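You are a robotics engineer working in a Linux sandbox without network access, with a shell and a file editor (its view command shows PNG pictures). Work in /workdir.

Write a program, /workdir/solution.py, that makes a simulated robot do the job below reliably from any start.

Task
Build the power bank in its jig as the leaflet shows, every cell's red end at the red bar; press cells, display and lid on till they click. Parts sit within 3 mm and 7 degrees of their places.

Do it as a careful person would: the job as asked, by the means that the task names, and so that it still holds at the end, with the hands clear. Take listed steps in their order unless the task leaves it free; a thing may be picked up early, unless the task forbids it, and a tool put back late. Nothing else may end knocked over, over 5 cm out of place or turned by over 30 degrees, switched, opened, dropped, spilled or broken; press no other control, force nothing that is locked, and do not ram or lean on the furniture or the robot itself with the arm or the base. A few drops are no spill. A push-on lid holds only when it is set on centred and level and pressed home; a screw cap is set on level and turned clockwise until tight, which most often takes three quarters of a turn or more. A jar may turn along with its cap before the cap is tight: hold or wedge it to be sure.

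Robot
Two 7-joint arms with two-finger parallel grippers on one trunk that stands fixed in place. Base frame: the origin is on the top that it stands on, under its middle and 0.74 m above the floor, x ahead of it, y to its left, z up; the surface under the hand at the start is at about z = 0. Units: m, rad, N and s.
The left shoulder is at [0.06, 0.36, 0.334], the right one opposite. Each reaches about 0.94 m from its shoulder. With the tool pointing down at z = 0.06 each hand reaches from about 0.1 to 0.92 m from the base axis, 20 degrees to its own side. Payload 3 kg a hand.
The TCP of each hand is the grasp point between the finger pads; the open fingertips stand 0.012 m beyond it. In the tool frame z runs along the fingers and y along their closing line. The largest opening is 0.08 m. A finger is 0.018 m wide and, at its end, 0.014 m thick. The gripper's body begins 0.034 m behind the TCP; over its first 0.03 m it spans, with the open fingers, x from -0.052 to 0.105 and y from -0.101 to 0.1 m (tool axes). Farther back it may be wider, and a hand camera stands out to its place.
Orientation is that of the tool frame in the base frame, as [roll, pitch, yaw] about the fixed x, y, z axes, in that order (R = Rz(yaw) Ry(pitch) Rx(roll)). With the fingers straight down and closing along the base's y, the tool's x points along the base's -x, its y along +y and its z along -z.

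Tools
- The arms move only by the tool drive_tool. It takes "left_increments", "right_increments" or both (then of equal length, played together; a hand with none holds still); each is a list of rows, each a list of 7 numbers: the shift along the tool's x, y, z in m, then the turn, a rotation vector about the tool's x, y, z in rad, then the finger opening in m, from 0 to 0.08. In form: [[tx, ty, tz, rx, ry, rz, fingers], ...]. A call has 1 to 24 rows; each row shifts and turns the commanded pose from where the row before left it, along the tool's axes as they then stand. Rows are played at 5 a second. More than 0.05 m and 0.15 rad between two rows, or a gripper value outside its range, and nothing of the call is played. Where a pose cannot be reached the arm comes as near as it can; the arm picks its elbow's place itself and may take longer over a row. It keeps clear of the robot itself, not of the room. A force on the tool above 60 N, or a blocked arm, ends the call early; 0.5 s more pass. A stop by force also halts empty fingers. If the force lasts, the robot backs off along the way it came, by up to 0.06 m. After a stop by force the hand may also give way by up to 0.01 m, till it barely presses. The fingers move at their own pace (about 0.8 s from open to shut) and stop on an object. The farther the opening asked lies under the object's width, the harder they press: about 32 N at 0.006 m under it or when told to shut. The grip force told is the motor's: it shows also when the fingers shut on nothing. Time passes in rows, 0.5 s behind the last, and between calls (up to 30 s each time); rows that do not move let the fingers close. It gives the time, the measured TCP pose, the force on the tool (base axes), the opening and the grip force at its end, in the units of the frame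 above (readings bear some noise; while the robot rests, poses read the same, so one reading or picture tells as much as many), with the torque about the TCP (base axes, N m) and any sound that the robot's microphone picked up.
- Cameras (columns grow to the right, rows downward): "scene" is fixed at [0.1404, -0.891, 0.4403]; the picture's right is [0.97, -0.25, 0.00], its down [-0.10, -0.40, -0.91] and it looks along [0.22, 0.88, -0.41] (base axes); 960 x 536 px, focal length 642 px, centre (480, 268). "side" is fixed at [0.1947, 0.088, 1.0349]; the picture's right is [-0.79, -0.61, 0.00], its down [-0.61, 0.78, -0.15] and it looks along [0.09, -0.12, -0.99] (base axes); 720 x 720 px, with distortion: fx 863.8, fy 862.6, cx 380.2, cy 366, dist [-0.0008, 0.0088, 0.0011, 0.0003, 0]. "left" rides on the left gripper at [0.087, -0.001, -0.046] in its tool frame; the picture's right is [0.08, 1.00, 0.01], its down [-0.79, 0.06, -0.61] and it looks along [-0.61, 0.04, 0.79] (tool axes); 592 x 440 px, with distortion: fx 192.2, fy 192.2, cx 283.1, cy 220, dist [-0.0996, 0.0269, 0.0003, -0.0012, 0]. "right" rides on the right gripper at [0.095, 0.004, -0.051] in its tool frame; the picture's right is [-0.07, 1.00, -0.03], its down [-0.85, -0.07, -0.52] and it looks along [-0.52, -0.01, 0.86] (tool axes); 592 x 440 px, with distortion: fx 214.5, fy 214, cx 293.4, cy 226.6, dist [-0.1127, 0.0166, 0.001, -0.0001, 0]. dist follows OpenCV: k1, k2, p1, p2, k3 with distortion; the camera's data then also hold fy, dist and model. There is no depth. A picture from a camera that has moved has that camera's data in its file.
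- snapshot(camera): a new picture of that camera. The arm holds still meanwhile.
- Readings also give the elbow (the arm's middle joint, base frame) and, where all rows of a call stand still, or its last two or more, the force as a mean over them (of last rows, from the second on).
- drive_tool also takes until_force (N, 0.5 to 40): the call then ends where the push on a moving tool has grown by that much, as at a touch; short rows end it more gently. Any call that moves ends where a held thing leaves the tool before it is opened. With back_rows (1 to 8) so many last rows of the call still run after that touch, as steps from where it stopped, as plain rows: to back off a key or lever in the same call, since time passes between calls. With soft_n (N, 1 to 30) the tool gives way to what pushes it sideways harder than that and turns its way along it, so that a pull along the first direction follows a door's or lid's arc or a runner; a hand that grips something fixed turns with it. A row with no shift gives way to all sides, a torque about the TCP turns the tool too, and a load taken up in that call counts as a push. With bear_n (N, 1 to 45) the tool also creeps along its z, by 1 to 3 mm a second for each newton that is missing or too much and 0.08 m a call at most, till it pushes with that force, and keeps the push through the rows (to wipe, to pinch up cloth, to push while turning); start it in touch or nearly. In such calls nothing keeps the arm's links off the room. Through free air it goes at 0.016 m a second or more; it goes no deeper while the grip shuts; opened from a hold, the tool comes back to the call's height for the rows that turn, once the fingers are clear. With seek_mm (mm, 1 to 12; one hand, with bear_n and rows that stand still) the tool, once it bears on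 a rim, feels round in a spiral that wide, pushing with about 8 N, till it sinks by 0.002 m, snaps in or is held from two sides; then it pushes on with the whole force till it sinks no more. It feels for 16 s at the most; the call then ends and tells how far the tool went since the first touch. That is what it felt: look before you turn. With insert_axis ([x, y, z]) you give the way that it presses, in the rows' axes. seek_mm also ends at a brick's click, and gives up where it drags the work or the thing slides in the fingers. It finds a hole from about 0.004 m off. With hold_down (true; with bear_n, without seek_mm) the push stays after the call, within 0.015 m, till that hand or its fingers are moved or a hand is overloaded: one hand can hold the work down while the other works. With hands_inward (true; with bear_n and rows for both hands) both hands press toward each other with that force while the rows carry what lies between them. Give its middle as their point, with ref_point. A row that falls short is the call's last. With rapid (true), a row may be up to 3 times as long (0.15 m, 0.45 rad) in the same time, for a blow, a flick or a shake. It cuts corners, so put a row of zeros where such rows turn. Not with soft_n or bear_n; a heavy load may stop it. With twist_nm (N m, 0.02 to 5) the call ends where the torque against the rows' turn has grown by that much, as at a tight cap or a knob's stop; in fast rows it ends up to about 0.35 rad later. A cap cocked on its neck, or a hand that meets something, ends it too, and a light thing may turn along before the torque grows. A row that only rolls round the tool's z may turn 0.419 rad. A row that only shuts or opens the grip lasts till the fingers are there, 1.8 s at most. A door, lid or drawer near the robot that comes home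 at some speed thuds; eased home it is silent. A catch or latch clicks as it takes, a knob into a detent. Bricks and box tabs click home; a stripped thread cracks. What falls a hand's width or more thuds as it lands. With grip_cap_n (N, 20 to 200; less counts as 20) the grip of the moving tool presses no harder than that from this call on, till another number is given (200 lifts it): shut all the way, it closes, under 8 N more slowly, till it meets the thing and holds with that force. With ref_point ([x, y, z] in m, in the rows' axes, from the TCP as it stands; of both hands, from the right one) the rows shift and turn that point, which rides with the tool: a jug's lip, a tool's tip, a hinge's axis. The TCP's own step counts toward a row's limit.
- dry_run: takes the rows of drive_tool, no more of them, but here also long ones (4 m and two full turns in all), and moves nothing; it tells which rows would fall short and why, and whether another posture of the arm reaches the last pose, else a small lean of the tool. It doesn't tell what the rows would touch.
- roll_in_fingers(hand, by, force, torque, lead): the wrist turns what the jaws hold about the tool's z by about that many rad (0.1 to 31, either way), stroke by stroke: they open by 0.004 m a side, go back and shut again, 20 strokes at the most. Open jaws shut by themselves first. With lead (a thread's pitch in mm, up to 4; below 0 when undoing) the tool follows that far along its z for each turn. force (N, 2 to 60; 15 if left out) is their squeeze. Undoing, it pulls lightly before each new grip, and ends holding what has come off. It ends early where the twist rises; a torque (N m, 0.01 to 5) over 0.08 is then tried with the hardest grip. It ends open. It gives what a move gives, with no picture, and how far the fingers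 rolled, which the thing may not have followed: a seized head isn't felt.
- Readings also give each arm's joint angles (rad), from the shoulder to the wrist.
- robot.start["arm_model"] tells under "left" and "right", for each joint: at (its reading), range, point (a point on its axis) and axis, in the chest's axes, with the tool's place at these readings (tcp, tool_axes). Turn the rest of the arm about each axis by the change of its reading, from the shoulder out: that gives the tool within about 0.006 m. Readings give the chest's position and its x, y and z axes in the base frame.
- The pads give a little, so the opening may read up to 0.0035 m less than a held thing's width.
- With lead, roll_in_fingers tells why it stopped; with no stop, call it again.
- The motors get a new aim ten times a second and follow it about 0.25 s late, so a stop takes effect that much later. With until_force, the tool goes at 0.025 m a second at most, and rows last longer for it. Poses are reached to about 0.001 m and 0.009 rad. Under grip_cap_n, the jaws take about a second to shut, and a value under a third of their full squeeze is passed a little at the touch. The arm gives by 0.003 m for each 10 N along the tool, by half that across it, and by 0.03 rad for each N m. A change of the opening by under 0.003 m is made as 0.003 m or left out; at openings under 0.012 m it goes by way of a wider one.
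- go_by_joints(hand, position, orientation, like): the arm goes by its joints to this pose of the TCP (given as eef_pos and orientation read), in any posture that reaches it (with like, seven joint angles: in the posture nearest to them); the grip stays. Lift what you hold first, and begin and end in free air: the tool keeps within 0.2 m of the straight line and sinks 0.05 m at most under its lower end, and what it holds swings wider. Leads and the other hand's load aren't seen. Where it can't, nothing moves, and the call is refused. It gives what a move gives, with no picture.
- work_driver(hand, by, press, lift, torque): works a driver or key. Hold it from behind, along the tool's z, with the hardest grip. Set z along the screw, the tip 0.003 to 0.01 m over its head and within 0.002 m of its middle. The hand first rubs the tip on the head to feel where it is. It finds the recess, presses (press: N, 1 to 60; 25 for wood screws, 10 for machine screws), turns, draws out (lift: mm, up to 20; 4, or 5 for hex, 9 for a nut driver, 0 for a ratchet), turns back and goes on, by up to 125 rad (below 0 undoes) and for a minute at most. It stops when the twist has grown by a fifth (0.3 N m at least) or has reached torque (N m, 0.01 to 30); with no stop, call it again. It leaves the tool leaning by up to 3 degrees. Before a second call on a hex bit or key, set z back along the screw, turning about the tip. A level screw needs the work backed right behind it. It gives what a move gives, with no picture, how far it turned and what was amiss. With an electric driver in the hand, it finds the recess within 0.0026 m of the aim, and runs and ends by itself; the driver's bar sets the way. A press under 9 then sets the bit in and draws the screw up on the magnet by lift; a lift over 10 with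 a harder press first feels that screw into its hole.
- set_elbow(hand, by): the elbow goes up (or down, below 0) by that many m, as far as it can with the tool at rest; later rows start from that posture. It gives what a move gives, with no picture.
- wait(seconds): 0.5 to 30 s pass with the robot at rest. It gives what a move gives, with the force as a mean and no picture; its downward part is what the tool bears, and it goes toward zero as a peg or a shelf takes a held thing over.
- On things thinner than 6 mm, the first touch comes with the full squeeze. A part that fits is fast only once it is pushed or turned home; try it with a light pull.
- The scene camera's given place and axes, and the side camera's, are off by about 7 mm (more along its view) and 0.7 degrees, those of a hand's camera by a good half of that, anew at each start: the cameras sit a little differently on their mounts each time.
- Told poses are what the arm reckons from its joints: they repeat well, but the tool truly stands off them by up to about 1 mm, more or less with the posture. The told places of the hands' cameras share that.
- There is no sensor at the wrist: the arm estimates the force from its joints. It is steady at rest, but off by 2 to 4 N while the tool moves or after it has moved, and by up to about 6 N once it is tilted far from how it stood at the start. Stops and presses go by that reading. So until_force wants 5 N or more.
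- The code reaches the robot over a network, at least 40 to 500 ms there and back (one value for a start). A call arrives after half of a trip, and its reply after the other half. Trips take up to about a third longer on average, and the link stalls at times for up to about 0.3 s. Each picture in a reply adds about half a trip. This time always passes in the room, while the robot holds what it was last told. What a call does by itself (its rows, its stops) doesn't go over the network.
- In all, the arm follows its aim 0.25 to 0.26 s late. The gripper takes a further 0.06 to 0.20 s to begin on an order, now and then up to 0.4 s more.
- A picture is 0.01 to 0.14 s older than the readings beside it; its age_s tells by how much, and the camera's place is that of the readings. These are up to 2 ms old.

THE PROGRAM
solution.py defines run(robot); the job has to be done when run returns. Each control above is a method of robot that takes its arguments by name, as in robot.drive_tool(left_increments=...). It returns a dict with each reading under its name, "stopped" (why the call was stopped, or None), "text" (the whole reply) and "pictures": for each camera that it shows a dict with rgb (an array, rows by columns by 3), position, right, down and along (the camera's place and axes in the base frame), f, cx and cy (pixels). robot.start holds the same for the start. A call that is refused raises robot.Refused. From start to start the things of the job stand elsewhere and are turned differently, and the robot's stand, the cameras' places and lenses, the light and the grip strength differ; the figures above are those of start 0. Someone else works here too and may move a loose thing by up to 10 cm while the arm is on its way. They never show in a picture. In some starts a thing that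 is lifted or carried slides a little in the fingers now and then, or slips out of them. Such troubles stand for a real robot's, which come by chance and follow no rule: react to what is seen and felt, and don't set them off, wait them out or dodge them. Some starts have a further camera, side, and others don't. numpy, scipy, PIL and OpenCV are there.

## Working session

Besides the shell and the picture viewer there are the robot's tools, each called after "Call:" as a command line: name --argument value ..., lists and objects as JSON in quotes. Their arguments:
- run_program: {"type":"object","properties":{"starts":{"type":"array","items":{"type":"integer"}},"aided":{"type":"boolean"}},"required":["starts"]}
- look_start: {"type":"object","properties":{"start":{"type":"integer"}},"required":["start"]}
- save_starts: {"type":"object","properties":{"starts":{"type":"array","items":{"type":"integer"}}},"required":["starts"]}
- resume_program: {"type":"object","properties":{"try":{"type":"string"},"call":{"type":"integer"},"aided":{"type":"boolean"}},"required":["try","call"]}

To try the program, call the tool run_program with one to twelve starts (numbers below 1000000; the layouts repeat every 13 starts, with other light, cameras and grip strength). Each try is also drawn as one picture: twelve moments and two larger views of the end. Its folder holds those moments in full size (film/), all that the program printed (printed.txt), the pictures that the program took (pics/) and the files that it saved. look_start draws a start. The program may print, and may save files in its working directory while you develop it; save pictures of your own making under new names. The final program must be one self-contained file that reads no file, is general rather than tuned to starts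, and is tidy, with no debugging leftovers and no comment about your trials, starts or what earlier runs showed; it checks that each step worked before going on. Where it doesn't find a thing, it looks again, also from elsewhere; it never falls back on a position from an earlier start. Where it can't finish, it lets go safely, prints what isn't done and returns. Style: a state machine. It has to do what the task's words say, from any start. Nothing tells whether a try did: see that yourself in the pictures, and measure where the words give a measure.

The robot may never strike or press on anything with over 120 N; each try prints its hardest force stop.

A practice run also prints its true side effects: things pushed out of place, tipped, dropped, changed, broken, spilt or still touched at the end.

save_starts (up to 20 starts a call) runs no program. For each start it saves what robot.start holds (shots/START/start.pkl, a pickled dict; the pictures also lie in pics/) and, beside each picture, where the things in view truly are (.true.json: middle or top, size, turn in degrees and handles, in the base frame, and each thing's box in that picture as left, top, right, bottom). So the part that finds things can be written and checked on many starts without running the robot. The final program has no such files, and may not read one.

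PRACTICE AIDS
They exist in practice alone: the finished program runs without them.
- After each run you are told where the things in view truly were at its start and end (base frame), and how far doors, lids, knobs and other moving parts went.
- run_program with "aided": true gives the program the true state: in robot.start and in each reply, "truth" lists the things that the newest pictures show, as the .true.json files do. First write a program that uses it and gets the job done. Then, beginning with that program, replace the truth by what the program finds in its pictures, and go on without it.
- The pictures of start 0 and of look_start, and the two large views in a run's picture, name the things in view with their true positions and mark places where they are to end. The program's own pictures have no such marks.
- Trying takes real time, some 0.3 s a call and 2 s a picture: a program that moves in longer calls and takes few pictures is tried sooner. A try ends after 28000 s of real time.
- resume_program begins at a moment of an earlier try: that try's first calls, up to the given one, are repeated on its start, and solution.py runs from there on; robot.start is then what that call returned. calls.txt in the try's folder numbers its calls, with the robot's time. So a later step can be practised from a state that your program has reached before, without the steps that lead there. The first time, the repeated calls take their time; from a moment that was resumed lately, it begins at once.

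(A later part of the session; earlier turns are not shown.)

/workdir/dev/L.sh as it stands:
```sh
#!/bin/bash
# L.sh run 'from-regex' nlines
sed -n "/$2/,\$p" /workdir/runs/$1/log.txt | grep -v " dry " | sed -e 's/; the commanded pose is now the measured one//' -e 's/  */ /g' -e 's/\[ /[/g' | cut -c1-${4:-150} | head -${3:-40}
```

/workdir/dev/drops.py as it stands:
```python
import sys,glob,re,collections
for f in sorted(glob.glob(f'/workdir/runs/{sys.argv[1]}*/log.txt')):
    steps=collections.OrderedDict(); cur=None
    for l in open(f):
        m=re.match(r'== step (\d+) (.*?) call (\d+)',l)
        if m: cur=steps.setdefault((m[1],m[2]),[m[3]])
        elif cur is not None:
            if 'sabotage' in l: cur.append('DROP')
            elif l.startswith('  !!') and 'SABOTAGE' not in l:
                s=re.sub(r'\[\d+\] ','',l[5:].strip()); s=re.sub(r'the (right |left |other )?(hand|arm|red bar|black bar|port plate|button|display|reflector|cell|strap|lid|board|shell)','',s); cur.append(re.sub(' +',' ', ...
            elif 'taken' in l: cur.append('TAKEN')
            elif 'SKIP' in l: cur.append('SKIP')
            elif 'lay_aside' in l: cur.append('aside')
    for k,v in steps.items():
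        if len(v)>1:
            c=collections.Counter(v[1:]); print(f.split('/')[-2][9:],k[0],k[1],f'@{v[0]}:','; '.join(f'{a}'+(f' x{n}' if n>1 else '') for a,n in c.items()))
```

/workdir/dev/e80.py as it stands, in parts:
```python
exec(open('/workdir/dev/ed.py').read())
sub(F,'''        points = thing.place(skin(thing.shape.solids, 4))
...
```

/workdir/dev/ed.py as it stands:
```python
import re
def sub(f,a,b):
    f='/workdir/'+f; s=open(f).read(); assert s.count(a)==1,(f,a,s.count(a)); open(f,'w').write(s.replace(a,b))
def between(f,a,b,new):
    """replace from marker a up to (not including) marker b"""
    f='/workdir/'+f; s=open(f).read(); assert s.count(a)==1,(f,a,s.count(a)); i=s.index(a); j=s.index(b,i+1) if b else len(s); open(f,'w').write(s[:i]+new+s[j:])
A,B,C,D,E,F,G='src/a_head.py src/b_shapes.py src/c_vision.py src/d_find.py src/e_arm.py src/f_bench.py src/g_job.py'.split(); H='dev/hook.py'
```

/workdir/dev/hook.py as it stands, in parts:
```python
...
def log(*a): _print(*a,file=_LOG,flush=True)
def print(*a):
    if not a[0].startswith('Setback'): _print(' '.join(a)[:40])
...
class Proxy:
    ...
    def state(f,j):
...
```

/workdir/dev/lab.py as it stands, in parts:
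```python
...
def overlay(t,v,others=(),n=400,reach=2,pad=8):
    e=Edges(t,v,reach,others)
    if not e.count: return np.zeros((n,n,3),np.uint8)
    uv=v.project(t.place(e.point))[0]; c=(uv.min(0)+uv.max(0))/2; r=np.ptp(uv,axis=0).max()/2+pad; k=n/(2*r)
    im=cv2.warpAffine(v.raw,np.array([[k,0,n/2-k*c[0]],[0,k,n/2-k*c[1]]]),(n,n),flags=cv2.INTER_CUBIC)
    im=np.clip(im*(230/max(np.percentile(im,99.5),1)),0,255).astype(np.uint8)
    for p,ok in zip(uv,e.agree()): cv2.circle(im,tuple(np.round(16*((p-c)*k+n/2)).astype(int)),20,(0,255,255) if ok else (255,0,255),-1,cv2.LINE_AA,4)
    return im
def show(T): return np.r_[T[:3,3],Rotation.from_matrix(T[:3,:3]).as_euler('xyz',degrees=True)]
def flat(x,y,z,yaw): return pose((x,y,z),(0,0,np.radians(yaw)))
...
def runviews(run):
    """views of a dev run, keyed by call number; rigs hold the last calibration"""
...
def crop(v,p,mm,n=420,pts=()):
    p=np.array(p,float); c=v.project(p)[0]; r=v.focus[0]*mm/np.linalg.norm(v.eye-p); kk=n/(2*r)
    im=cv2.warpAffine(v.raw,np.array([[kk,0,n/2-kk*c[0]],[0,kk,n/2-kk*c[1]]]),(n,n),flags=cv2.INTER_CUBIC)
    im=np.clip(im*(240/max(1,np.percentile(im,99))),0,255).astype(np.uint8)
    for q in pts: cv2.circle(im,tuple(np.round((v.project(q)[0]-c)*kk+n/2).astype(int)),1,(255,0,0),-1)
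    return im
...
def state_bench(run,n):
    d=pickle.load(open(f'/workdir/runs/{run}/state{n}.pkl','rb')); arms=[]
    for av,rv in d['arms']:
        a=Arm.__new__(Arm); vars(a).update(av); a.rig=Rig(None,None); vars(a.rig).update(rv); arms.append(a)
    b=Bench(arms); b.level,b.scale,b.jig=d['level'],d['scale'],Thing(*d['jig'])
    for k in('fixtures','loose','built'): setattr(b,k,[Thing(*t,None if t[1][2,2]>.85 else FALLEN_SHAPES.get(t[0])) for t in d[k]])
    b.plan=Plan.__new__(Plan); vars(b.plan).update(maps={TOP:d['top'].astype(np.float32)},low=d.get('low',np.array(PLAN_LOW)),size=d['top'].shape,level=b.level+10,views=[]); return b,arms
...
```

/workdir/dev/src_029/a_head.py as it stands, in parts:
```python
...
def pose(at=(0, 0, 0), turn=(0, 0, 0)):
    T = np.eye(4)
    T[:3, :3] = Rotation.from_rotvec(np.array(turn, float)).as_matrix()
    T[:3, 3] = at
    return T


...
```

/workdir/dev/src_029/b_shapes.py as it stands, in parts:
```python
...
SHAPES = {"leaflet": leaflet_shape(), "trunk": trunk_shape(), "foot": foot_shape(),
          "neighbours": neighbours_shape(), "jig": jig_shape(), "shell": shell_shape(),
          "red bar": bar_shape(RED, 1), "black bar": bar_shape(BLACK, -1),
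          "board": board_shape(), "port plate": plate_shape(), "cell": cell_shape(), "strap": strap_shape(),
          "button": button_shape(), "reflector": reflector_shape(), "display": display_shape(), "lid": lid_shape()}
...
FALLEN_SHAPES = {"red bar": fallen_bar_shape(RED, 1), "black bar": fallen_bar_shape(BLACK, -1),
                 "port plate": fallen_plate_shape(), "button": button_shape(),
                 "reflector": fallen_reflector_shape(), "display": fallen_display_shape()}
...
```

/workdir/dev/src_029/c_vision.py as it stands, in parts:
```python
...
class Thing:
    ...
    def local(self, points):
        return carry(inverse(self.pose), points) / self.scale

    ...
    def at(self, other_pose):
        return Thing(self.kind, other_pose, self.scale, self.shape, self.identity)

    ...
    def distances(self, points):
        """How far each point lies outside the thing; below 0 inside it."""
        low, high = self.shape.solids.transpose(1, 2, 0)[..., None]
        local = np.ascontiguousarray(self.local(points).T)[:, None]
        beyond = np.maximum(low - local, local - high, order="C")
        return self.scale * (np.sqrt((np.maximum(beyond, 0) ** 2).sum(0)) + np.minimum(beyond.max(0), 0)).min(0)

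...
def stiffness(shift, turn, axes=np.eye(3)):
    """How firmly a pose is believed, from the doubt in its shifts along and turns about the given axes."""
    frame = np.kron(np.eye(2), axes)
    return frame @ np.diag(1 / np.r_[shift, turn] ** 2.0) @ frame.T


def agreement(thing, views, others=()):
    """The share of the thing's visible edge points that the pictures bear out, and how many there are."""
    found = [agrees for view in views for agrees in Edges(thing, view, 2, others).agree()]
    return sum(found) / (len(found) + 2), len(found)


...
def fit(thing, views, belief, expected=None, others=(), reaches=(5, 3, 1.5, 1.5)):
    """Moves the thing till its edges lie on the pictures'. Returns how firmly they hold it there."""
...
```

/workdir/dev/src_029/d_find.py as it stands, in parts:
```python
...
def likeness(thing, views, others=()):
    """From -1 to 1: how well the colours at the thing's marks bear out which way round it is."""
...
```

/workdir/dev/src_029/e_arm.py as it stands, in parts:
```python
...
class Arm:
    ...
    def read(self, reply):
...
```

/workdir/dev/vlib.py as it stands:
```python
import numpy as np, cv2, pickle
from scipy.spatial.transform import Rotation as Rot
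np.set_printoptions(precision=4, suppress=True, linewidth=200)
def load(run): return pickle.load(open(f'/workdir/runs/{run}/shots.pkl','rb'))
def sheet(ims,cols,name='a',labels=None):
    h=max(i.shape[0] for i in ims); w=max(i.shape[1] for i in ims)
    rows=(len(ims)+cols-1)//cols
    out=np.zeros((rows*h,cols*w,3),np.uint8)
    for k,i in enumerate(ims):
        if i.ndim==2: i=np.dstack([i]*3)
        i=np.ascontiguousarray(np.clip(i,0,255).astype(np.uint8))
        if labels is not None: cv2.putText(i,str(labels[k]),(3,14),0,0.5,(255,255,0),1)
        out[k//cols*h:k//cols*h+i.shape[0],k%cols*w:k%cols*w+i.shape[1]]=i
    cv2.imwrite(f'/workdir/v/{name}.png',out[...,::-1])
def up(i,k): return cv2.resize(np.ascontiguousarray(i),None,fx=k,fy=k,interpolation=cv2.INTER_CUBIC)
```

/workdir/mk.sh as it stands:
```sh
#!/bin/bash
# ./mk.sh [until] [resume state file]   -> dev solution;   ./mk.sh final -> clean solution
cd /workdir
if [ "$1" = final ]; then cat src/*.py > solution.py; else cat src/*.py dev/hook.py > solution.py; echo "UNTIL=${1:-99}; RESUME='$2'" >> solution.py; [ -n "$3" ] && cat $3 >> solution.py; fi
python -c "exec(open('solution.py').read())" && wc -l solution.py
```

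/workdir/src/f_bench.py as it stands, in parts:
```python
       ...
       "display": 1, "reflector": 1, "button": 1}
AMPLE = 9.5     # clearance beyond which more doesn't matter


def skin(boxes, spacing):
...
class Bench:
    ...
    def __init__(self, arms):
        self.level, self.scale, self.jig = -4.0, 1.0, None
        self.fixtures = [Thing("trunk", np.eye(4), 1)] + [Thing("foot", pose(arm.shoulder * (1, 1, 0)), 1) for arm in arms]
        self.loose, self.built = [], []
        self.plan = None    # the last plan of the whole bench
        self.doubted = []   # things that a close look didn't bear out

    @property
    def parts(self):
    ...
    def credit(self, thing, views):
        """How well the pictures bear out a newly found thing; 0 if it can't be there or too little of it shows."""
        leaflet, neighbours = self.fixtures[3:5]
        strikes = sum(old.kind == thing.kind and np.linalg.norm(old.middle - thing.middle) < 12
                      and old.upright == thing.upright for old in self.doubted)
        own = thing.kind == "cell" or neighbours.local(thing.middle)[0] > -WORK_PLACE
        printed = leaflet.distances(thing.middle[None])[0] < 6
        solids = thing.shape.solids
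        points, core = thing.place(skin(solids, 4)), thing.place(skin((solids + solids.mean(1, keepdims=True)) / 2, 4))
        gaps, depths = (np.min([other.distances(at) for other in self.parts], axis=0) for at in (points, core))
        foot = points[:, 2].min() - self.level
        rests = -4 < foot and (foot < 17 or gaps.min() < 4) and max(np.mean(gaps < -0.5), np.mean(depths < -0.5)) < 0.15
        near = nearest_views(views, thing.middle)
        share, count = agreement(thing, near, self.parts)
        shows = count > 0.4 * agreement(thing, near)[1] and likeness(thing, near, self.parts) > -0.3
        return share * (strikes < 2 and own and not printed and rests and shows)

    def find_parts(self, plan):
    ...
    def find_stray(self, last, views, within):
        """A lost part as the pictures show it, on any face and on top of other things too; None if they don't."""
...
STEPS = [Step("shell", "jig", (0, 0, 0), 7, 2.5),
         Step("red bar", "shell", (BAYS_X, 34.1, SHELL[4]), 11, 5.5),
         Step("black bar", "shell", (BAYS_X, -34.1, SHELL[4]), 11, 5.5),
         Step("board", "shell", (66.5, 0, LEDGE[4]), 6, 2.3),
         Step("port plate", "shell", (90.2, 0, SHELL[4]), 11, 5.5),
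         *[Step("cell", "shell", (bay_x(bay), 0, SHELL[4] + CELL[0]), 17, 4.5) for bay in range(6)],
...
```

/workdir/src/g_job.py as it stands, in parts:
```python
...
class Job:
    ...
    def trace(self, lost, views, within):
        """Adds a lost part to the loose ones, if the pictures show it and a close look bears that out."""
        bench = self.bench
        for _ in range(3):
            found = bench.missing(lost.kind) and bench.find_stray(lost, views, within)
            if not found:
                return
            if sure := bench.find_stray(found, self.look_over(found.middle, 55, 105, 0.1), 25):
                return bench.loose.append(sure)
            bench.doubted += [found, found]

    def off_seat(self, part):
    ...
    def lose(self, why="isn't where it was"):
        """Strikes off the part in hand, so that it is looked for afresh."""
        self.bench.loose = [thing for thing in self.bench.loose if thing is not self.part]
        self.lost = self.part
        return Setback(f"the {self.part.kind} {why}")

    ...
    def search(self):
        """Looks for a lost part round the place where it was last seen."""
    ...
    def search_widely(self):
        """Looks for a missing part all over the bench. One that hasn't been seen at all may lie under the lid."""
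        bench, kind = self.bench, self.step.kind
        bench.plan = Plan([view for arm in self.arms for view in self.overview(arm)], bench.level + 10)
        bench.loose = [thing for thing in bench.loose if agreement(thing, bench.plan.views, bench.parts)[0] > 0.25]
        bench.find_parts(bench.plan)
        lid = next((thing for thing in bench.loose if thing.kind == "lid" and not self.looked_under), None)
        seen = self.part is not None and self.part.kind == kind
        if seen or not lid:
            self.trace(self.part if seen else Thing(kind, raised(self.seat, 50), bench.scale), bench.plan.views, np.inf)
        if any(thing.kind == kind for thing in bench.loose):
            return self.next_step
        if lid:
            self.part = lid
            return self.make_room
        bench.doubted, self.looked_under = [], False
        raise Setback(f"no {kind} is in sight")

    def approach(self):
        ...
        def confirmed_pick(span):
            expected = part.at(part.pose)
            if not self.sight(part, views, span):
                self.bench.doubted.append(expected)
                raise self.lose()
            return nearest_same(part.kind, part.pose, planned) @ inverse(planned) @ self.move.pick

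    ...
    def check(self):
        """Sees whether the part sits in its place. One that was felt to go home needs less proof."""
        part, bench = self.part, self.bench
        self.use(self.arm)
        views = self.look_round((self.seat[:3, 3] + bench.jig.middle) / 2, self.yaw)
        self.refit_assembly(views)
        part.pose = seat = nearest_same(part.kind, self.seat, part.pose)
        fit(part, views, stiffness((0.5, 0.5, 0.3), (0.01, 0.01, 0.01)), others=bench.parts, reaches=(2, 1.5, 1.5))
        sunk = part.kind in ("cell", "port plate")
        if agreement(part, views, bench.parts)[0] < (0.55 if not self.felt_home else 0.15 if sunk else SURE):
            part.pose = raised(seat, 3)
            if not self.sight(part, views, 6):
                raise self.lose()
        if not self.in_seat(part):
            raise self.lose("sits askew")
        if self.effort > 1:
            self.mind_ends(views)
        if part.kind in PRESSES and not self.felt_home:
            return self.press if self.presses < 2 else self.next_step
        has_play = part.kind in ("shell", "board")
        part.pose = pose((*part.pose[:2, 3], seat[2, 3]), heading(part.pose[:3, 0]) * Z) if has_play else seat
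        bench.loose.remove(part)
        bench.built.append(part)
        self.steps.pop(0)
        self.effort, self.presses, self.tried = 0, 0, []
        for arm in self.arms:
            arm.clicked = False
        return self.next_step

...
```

Call:
resume_program --try "029_start99" --call 646

```text
start 99: the program ran to its end; ended at 1057 s after 253 calls; force stops 0; side effects: none; picture: runs/030_start99/film.png
truly, at the start (base frame, m): power bank shell middle [0.457, -0.075, 0.008], turned -90.0 degrees; red contact bar middle [0.525, 0.123, 0.009], turned -95.0 degrees; black contact bar middle [0.483, 0.127, 0.009], turned -95.0 degrees; power bank board middle [0.383, -0.238, 0.013], turned -95.0 degrees; port plate middle [0.245, -0.24, 0.011], turned -5.0 degrees; cell strap middle [0.303, -0.279, 0.009], turned -95.0 degrees; lamp reflector middle [0.434, -0.415, 0.001], turned -93.0 degrees; power button middle [0.548, -0.295, 0.003], turned -126.0 degrees; round cell middle [0.457, 0.266, 0.005], turned -131.0 degrees; round cell middle [0.409, 0.134, 0.01], turned -95.0 degrees; round cell middle [0.404, 0.079, 0.01], turned -95.0 degrees; round cell middle [0.337, 0.289, 0.005], turned -75.0 degrees; round cell middle [0.123, 0.15, 0.005], turned 18.0 degrees; round cell middle [0.176, 0.073, 0.005], turned 17.0 degrees; power bank lid middle [0.261, -0.41, 0.014], turned -57.0 degrees; leaflet middle [0.643, 0.011, 0.129], turned -94.0 degrees
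truly, at the end (base frame, m): power bank shell middle [0.322, -0.07, 0.016], turned -95.0 degrees; red contact bar middle [0.361, -0.048, 0.015], turned -95.0 degrees; black contact bar middle [0.289, -0.042, 0.015], turned -95.0 degrees; power bank board middle [0.316, -0.139, 0.019], turned -95.0 degrees; port plate middle [0.314, -0.164, 0.017], turned -95.0 degrees; cell strap middle [0.325, -0.045, 0.027], turned -95.0 degrees; lamp reflector middle [0.333, -0.151, 0.021], turned -6.0 degrees; power button middle [0.301, -0.126, 0.026], turned -171.0 degrees; round cell middle [0.326, -0.032, 0.016], turned 85.0 degrees; round cell middle [0.328, -0.009, 0.016], turned -95.0 degrees; round cell middle [0.33, 0.014, 0.016], turned -95.0 degrees; round cell middle [0.322, -0.079, 0.016], turned -95.0 degrees; round cell middle [0.32, -0.102, 0.016], turned -95.0 degrees; round cell middle [0.324, -0.056, 0.016], turned -96.0 degrees; power bank lid middle [0.322, -0.07, 0.032], turned -95.0 degrees; phone battery middle [0.361, 0.505, 0.01], turned -95.0 degrees
```

```bash
cd /workdir/dev && cat > t83.py <<'E'
exec(open('lab.py').read())
V,_=runviews('029_start99'); b,arms=state_bench('029_start99',1281)
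t=Thing('display',flat(306.8,-153,17,85),b.scale); vs=[V[n] for n in (1342,1345,1348,1351)]
f=b.find_stray(t,vs,25); print(f and show(f.pose),b.credit(f,vs),agreement(f,vs,b.parts),agreement(f,vs),likeness(f,vs,b.parts),f.shape is SHAPES['display'])
sheet([overlay(f,v,b.parts,n=330,pad=25) for v in vs]+[crop(V[1342],b.jig.middle,110,330)],5)
E
python t83.py; dev=1; cd ..; dev/L.sh 030_start99 'step 12' 30 150
```

```text
[ 283.43 -146.29    6.99   -0.      0.    174.79] 0.6071428571428571 (np.float64(0.6071428571428571), 166) (np.float64(0.5619469026548672), 224) 0.3081809595227242 True
== step 12 display call 646 t 438 cpu 1 mb 87
 search_widely -> make_room
 make_room -> approach
 sight [699, 702] [-0.14 0.04 -0.32 -0. 0. -0.02] [0.71 0.68] foot 2.25
 sight [699, 702, 707] [-0.11 0.05 0.2 0. -0. -0. ] [0.69 0.66 0.44] foot 2.45
 home 2 [-0.15 0.22 0.4 0.74 -5.32 1.05]
 approach right grip 14 at 0 cost 4.3 drop 0.0 [262. -411. 28.] [0.29 0.19 2.15] [0.35 -0.04 1.45]
 [710] feel [0.34 -0.57 0.03] z 28.31 F [-0.8 0.1 -1.9] gap 26.70
 grasp gap-width -0.43 hold [-8.88 -0. -28.89 0. -20.28 180. ]
 bring hold change [0.36 -0.22 0. 0. -0. -0.28]
 [719] feel [-0.6 0.89 3.25] z 26.16 F [0.1 0.4 -0.8] gap 14.00
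 lay_aside -> next_step
== step 12 display call 721 t 497 cpu 4 mb 156
 [722] feel [-0.93 0.36 -0.27] z 71.03 F [-0.6 -0.7 -1.2] gap 18.00
 [723] unwind from [-1.17 -0.71 1.83 2.5 1.52 0.84 -1.89]
 stray display [737] within 190: [226.64 -355.44 5.33] tilt 0 share 0.99 TRUE 11s
 stray display [749] within 25: [226.6 -355.67 5.38] tilt 0 share 0.99 TRUE 19s
 search -> next_step
== step 12 display call 758 t 550 cpu 35 mb 188
 sight [762, 765] [0.03 -0.02 -0.02 0. 0. 0.02] [0.97 0.78] foot 4.44
 sight [762, 765, 768] [0.14 -0.02 -0.2 -0. 0. -0.04] [0.97 0.78 0.97] foot 4.23
 home 1 [0.59 0.25 -0.75 -2.05 -2.65 -0.12]
 approach right grip 26 at 0 cost 12.2 drop 1.7 [229. -356. 21.] [0.11 0.61 -0.18] [-0.62 0.05 1.49]
 [770] feel [1.08 0.22 -0.16] z 20.66 F [-0.8 0.9 -0.8] gap 31.00
 grasp gap-width -1.12 hold [9.7 0. -18.93 0. -35.31 -0. ]
 bring hold change [-0.3 -0. -0. -0. 0. 0.08]
 home 4 [0.16 0.34 -0.22 1.5 0.04 3.16]
 [781] heard: snap
 [781] feel [0.16 0.63 -0.28] z 37.84 F [-0.2 2.4 4.2] gap 26.00
 [787] feel [0.17 -0.1 5.83] z 38.59 F [-0.1 1.1 1.6] gap 0.00
```

View /workdir/v/a.png

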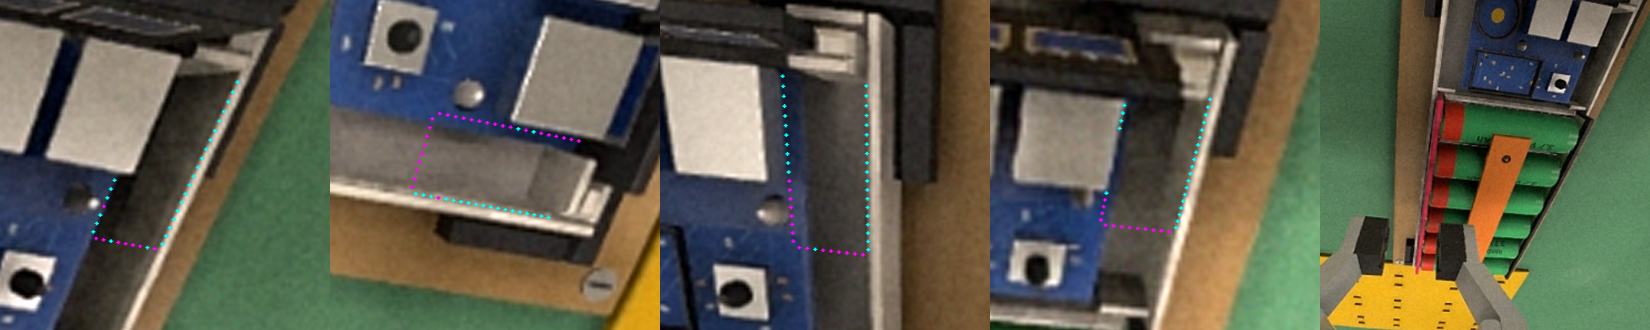

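```bash
cd /workdir/dev && cat > t84.py <<'E'
import re,glob,numpy as np,pickle
rows=[]
for f in sorted(glob.glob('/workdir/runs/02[0-8]*/log.txt')):
    d=f[:-8]; st=glob.glob(d+'/state*.pkl')
    if not st: continue
    jig=pickle.load(open(st[0],'rb'))['jig'][1]
    for l in open(f):
        m=re.search(r'stray (.*) \[(\d+)\] within 25: \[(.*?)\] tilt (\d+) share ([\d.]+) TRUE(.*)',l)
        if m:
            p=np.array(m[3].split(),float); T=[np.array(x.split(),float) for x in re.findall(r'\[(.*?)\]',m[6])]
            ok=any(np.linalg.norm(p-t)<9 for t in T); loc=(np.linalg.inv(jig)@np.r_[p,1])[:3]; on=abs(loc[0])<115 and abs(loc[1])<55
            rows.append((m[1],on,ok,float(m[5]),d.split('/')[-1],m[2]))
for k in sorted({r[0] for r in rows}):
    for on in (True,False):
        for ok in (True,False):
            s=sorted(r[3] for r in rows if r[:3]==(k,on,ok))
            if s: print(k,'on jig' if on else 'bench','TRUE' if ok else 'FALSE',len(s),s[:12] if ok else s[::-1][:12], [r[4:] for r in rows if r[:3]==(k,on,ok)][:3] if not ok else '')
E
python t84.py; ls ../runs | tr '\n' ' '; du -sh ../runs; df -h /workdir | tail -1
```

```text
black bar on jig TRUE 3 [0.75, 0.8, 0.85] 
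black bar bench TRUE 20 [0.64, 0.66, 0.8, 0.81, 0.81, 0.81, 0.81, 0.86, 0.86, 0.92, 0.92, 0.92] 
black bar bench FALSE 2 [0.57, 0.52] [('020_start53', '368'), ('023_start79', '249')]
board bench TRUE 1 [0.79] 
button on jig TRUE 5 [0.77, 0.79, 0.79, 0.81, 0.89] 
button bench TRUE 30 [0.75, 0.77, 0.77, 0.78, 0.81, 0.82, 0.82, 0.82, 0.82, 0.83, 0.84, 0.84] 
cell on jig TRUE 4 [0.68, 0.71, 0.78, 0.85] 
cell bench TRUE 16 [0.79, 0.83, 0.84, 0.87, 0.88, 0.88, 0.89, 0.89, 0.91, 0.91, 0.91, 0.92] 
display bench TRUE 9 [0.66, 0.97, 0.97, 0.99, 0.99, 0.99, 0.99, 0.99, 0.99] 
lid bench TRUE 2 [0.7, 0.79] 
port plate bench TRUE 22 [0.6, 0.63, 0.63, 0.64, 0.72, 0.76, 0.78, 0.79, 0.8, 0.8, 0.84, 0.84] 
port plate bench FALSE 4 [0.64, 0.63, 0.61, 0.6] [('020_start61', '309'), ('020_start61', '348'), ('020_start61', '386')]
red bar bench TRUE 22 [0.66, 0.74, 0.78, 0.8, 0.81, 0.82, 0.83, 0.84, 0.85, 0.87, 0.88, 0.9] 
reflector on jig TRUE 18 [0.56, 0.56, 0.56, 0.57, 0.59, 0.59, 0.6, 0.6, 0.62, 0.63, 0.64, 0.64] 
reflector bench TRUE 5 [0.83, 0.84, 0.85, 0.9, 0.92] 
reflector bench FALSE 1 [0.99] [('023_start81', '1331')]
shell on jig TRUE 1 [0.97] 
shell bench TRUE 9 [0.91, 0.96, 0.97, 0.99, 0.99, 0.99, 1.0, 1.0, 1.0] 
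strap on jig TRUE 2 [0.77, 0.82] 
strap bench TRUE 6 [0.69, 0.69, 0.7, 0.71, 0.71, 0.79] 
002_start4 003_start4 004_start4 005_start0 005_start1 005_start10 005_start11 005_start12 005_start2 005_start3 005_start5 005_start6 005_start7 005_start8 005_start9 007_start4 008_start4 009_start4 010_start4 011_start4 012_start0 012_start4 012_start5 013_start0 013_start11 013_start12 013_start4 013_start5 013_start8 014_start6 015_start6 016_start6 017_start13 017_start14 017_start15 017_start16 017_start17 017_start18 017_start19 017_start20 017_start21 017_start22 017_start23 018_start26 018_start27 018_start28 018_start29 018_start30 018_start31 018_start32 018_start33 018_start34 018_start35 018_start37 018_start38 019_start39 019_start40 019_start41 019_start43 019_start44 019_start45 019_start46 019_start47 019_start48 019_start49 019_start50 019_start51 020_start52 020_start53 020_start54 020_start55 020_start56 020_start57 020_start58 020_start59 020_start60 020_start61 020_start62 020_start63 021_start4 022_start65 022_start66 022_start68 022_start69 022_start71 022_start72 022_start73 022_start74 022_start75 022_start76 022_start77 023_start78 023_start79 023_start80 023_start81 023_start82 023_start83 023_start84 023_start86 023_start87 023_start97 024_start84 025_start110 025_start85 025_start88 025_start89 025_start90 025_start91 025_start92 025_start93 025_start94 025_start96 026_start93 027_start89 028_start89 029_start100 029_start101 029_start102 029_start103 029_start104 029_start105 029_start106 029_start107 029_start108 029_start98 029_start99 030_start99 16G	../runs
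/dev/vda        252G   18G   64G  22% /
```

```bash
cd /workdir/dev && cat > t85.py <<'E'
exec(open('lab.py').read())
import re
def proof(V,n):
    step=V.S[n]['step']; ns=[k for k,s in V.S.items() if s['state']=='check' and s['step']==step-1][-2:]; return [V[k] for k in ns]
def case(run,n,kind,p):
    V,_=runviews(run); ns=sorted(k for k in V.S if k>=n)[:4]; vs=[V[k] for k in ns]
    k=max(int(re.search(r'state(\d+)',f)[1]) for f in glob.glob(f'/workdir/runs/{run}/state*.pkl') if int(re.search(r'state(\d+)',f)[1])<=n)
    b,arms=state_bench(run,k); b.loose=[t for t in b.loose if any(u.kind==t.kind and np.allclose(u.pose,t.pose) for u in vs[0].things)]
    nxt=[k for k,s in V.S.items() if k>ns[-1]]; t=min((u for u in V[nxt[0]].things if u.kind==kind),key=lambda u:np.linalg.norm(u.middle-p),default=None)
    if t is None or np.linalg.norm(t.middle-p)>10: t=Thing(kind,pose(p),b.scale)
    else: t=Thing(kind,t.pose,t.scale,None if t.upright else FALLEN_SHAPES.get(kind))
    f=b.find_stray(t,vs,25); P=proof(V,n)
    for u in (t,f):
      if u is not None and P:
        g=u.at(u.pose); fit(g,P,stiffness((1,1,1),(.03,.03,.03)),others=b.parts,reaches=(2,1.5))
        print(run,n,kind,b.jig.local(u.middle).round(),f'share {agreement(u,vs,b.parts)[0]:.2f} old {agreement(u,P,b.parts)[0]:.2f} n {agreement(u,P,b.parts)[1]} refit {agreement(g,P,b.parts)[0]:.2f}',flush=True)
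case('029_start99',1342,'display',np.array([306.8,-153,17]))
for f in sorted(glob.glob('/workdir/runs/02[0-5]*/log.txt')):
    d=f[:-8]; st=glob.glob(d+'/state*.pkl'); seen=set()
    if not st: continue
    jig=pickle.load(open(st[0],'rb'))['jig'][1]
    for l in open(f):
        m=re.search(r'stray (.*) \[(\d+)\] within 25: \[(.*?)\] tilt (\d+) share ([\d.]+) TRUE(.*)',l)
        if m:
            p=np.array(m[3].split(),float); loc=(np.linalg.inv(jig)@np.r_[p,1])[:3]
            if abs(loc[0])<115 and abs(loc[1])<55 and m[1] not in seen:
                seen.add(m[1])
                try: case(d.split('/')[-1],int(m[2]),m[1],p)
                except Exception as e: print(d,repr(e))
E
timeout 550 python t85.py
```

```text
029_start99 1342 display [79. -8. 12.] share 0.80 old 0.68 n 48 refit 0.68
029_start99 1342 display [ 75. -31.   8.] share 0.61 old 0.37 n 52 refit 0.38
020_start58 467 cell [-80.   0.  19.] share 0.78 old 0.12 n 70 refit 0.15
020_start58 467 cell [-80.   0.  19.] share 0.79 old 0.12 n 70 refit 0.14
020_start59 791 reflector [57. 32. 15.] share 0.25 old 0.07 n 88 refit 0.13
020_start59 791 reflector [57. 32. 10.] share 0.59 old 0.15 n 85 refit 0.16
022_start74 529 cell [-32.  -4.  19.] share 0.84 old 0.08 n 149 refit 0.08
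022_start74 529 cell [-32.  -4.  19.] share 0.84 old 0.08 n 149 refit 0.11
023_start78 872 reflector [104.  -7.   5.] share 0.88 old 0.22 n 61 refit 0.30
023_start78 872 reflector [104.  -7.   5.] share 0.88 old 0.29 n 61 refit 0.29
023_start80 906 strap [111.  -8.  16.] share 0.82 old 0.07 n 174 refit 0.08
023_start80 906 strap [111.  -8.  16.] share 0.83 old 0.07 n 174 refit 0.09
023_start83 1041 button [ 46. -50.  12.] share 0.20 old 0.02 n 96 refit 0.03
023_start83 1041 button [ 46. -50.   6.] share 0.80 old 0.00 n 86 refit 0.00
023_start97 247 black bar [-25. -29.  14.] share 0.80 old 0.23 n 188 refit 0.25
023_start97 247 black bar [-25. -29.  14.] share 0.80 old 0.24 n 188 refit 0.25
023_start97 441 cell [-79.   3.  19.] share 0.68 old 0.22 n 79 refit 0.25
023_start97 441 cell [-79.   3.  19.] share 0.68 old 0.22 n 79 refit 0.25
025_start88 736 strap [36. -1. 24.] share 0.77 old 0.03 n 256 refit 0.06
025_start88 736 strap [36. -1. 24.] share 0.77 old 0.03 n 256 refit 0.07
025_start89 868 reflector [70. 32. 13.] share 0.56 old 0.05 n 130 refit 0.19
025_start89 868 reflector [70. 32. 13.] share 0.56 old 0.05 n 130 refit 0.19
025_start90 395 black bar [-33. -31.  13.] share 0.75 old 0.04 n 132 refit 0.08
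025_start90 395 black bar [-33. -31.  13.] share 0.75 old 0.04 n 132 refit 0.07
```

```bash
cd /workdir/dev && cat > t86.py <<'E'
exec(open('lab.py').read())
R={}
for run in sorted(os.listdir('/workdir/runs')):
  if run.startswith('029') and '99' not in run:
    V,_=runviews(run)
    for k in range(1,15):
        old=[V[n] for n in [n for n,s in V.S.items() if s['state']=='check' and s['step']==k-1][-2:]]
        new=V[next(n for n,s in V.S.items() if s['step']==k+1)]; t=new.things[k+1]; assert t.kind==STEPS[k].kind
        R.setdefault(t.kind,[]).append(agreement(t,old,new.things[:k+1])[0])
for k,v in R.items(): print(k,np.sort(v)[-6:])
print(agreement(t,[],new.things))
E
timeout 550 python t86.py
```

```text
red bar [0.   0.   0.02 0.03 0.12 0.19]
black bar [0.1  0.1  0.11 0.12 0.25 0.31]
board [0.03 0.04 0.04 0.04 0.06 0.06]
port plate [0.09 0.1  0.12 0.14 0.19 0.21]
cell [0.29 0.31 0.31 0.32 0.33 0.36]
strap [0.02 0.02 0.02 0.03 0.03 0.09]
display [0.04 0.07 0.14 0.15 0.16 0.24]
reflector [0.11 0.11 0.12 0.12 0.13 0.14]
button [0.03 0.03 0.03 0.07 0.07 0.09]
(0.0, 0)
```

```bash
cd /workdir && cat > dev/e81.py <<'E'
exec(open('/workdir/dev/ed.py').read())
sub(F,'''        self.doubted = []   # things that a close look didn't bear out
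''','''        self.doubted = []   # things that a close look didn't bear out
        self.earlier = []   # pictures of the jig after the last step: what they show there is no lost part
''')
sub(F,'''        return share * (strikes < 2 and own and not printed and rests and shows)
''','''        new = self.jig.distances(points).min() > 25 or agreement(thing, self.earlier, self.parts)[0] < 0.55 * share
        return share * (strikes < 2 and own and not printed and rests and shows and new)
''')
sub(G,'''        bench.built.append(part)
''','''        bench.built.append(part)
        bench.earlier = views
''')
sub(G,'''        bench.doubted, self.looked_under = [], False
''','''        bench.doubted, bench.earlier, self.looked_under = [], [], False
''')
E
python dev/e81.py; cd dev; cat > t83.py <<'E'
exec(open('lab.py').read())
V,_=runviews('029_start99'); b,arms=state_bench('029_start99',1281)
b.earlier=[V[k] for k in [k for k,s in V.S.items() if s['state']=='check' and s['step']==11][-2:]]
t=Thing('display',flat(306.8,-153,17,85),b.scale); vs=[V[n] for n in (1342,1345,1348,1351)]
for kind in ('display','reflector','button'):
  b.loose=[x for x in b.loose if x.kind!=kind]
  f=b.find_stray(Thing(kind,t.pose,t.scale),vs,80); print(kind,f and (show(f.pose),b.credit(f,vs)))
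E
python t83.py; cd ..; ./mk.sh 99 '' dev/p3.py; cat dev/p3.py; ./mk.sh
```

```text
display (array([ 286.95, -145.94,    9.58,   -0.  ,   16.91,  174.99]), np.float64(0.5636363636363636))
reflector None
button None
2544 solution.py
PATIENCE=16
def SETUP(job):
    DROPS.update({k:int(_RNG.random()<p) for k,p in {'red bar':.4,'black bar':.4,'port plate':.5,'cell':.3,'strap':.2,'display':.6,'reflector':.6,'button':.6}.items()})
    give_up=Job.give_up
    def skip(j):
        log('  SKIP',j.step.kind); j.steps.pop(0); j.effort=j.presses=0; j.tried=[]; j.lost=None; return j.next_step
    def give_up2(j):
        r=give_up(j); return r if j.step.kind in('board','shell') else skip(j)
    Job.give_up=give_up2
2535 solution.py
```

```bash
cd /workdir && cat > dev/e82.py <<'E'
exec(open('/workdir/dev/ed.py').read())
sub(F,'''AMPLE = 9.5     # clearance beyond which more doesn't matter
''','''AMPLE = 9.5     # clearance beyond which more doesn't matter
STRIKES = 4     # after so many doubts a thing that seems to lie at some place is no longer believed in
''')
sub(F,'''# things that a close look didn't bear out''','''# things that a close look or the fingers didn't bear out, once for each doubt''')
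sub(F,'''(strikes < 2 and own''','''(strikes < STRIKES and own''')
sub(G,'''            bench.doubted += [found, found]
''','''            bench.doubted += [found] * STRIKES
''')
sub(G,'''                self.bench.doubted.append(expected)
''','''                self.bench.doubted += [expected] * 2
''')
sub(G,'''        self.lost = self.part
        return Setback''','''        self.bench.doubted.append(self.part.at(self.part.pose))
        self.lost = self.part
        return Setback''')
E
python dev/e82.py; ./mk.sh 99 '' dev/p3.py
```

```text
2546 solution.py
```

```bash
cd /workdir && python dev/drops.py 025 | cut -c1-260; grep -n "== step 1[34]" runs/025_start96/log.txt | head -8
```

```text
110 12 display @592: aside; DROP
110 14 button @765: aside
85 5 cell @303: DROP
88 5 cell @298: DROP
88 10 cell @617: aside
88 11 strap @692: DROP; check sits askew
89 1 red bar @168: grasp was stopped: stopped in row ; DROP; check isn't where it was; make_room lies where no hand gets  x4; SKIP
89 4 port plate @425: DROP
89 9 cell @606: bring was stopped: stopped in row 
89 13 reflector @797: DROP; check isn't where it was; grasp the fingers didn't close on  x2; make_room lies where no hand gets  x3; SKIP
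89 14 button @1014: DROP
90 2 black bar @200: bring was stopped: stopped in row  x2; check isn't where it was; aside; TAKEN x2
91 0 shell @118: aside
91 2 black bar @219: DROP; grasp the fingers didn't close on  x3; TAKEN
91 5 cell @547: DROP; check sits askew
91 10 cell @828: aside
92 12 display @614: approach isn't where it was; recover is cramped; DROP
93 1 red bar @166: DROP; check isn't where it was; make_room lies where no hand gets  x5; SKIP
93 10 cell @622: aside
93 13 reflector @773: DROP
93 14 button @847: DROP; aside; TAKEN
93 15 lid @1012: aside
94 4 port plate @258: DROP; grasp has something beside it that x3; aside; TAKEN
94 8 cell @699: approach was stopped: out of reach
96 12 display @619: approach isn't where it was
96 14 button @744: DROP; aside
235:== step 13 reflector call 697 t 1023 cpu 113 mb 255
254:== step 14 button call 744 t 1063 cpu 115 mb 255
264:== step 14 button call 769 t 1090 cpu 117 mb 255
268:== step 14 button call 793 t 1164 cpu 135 mb 255
281:== step 14 button call 815 t 1229 cpu 146 mb 255
285:== step 14 button call 839 t 1303 cpu 162 mb 255
```

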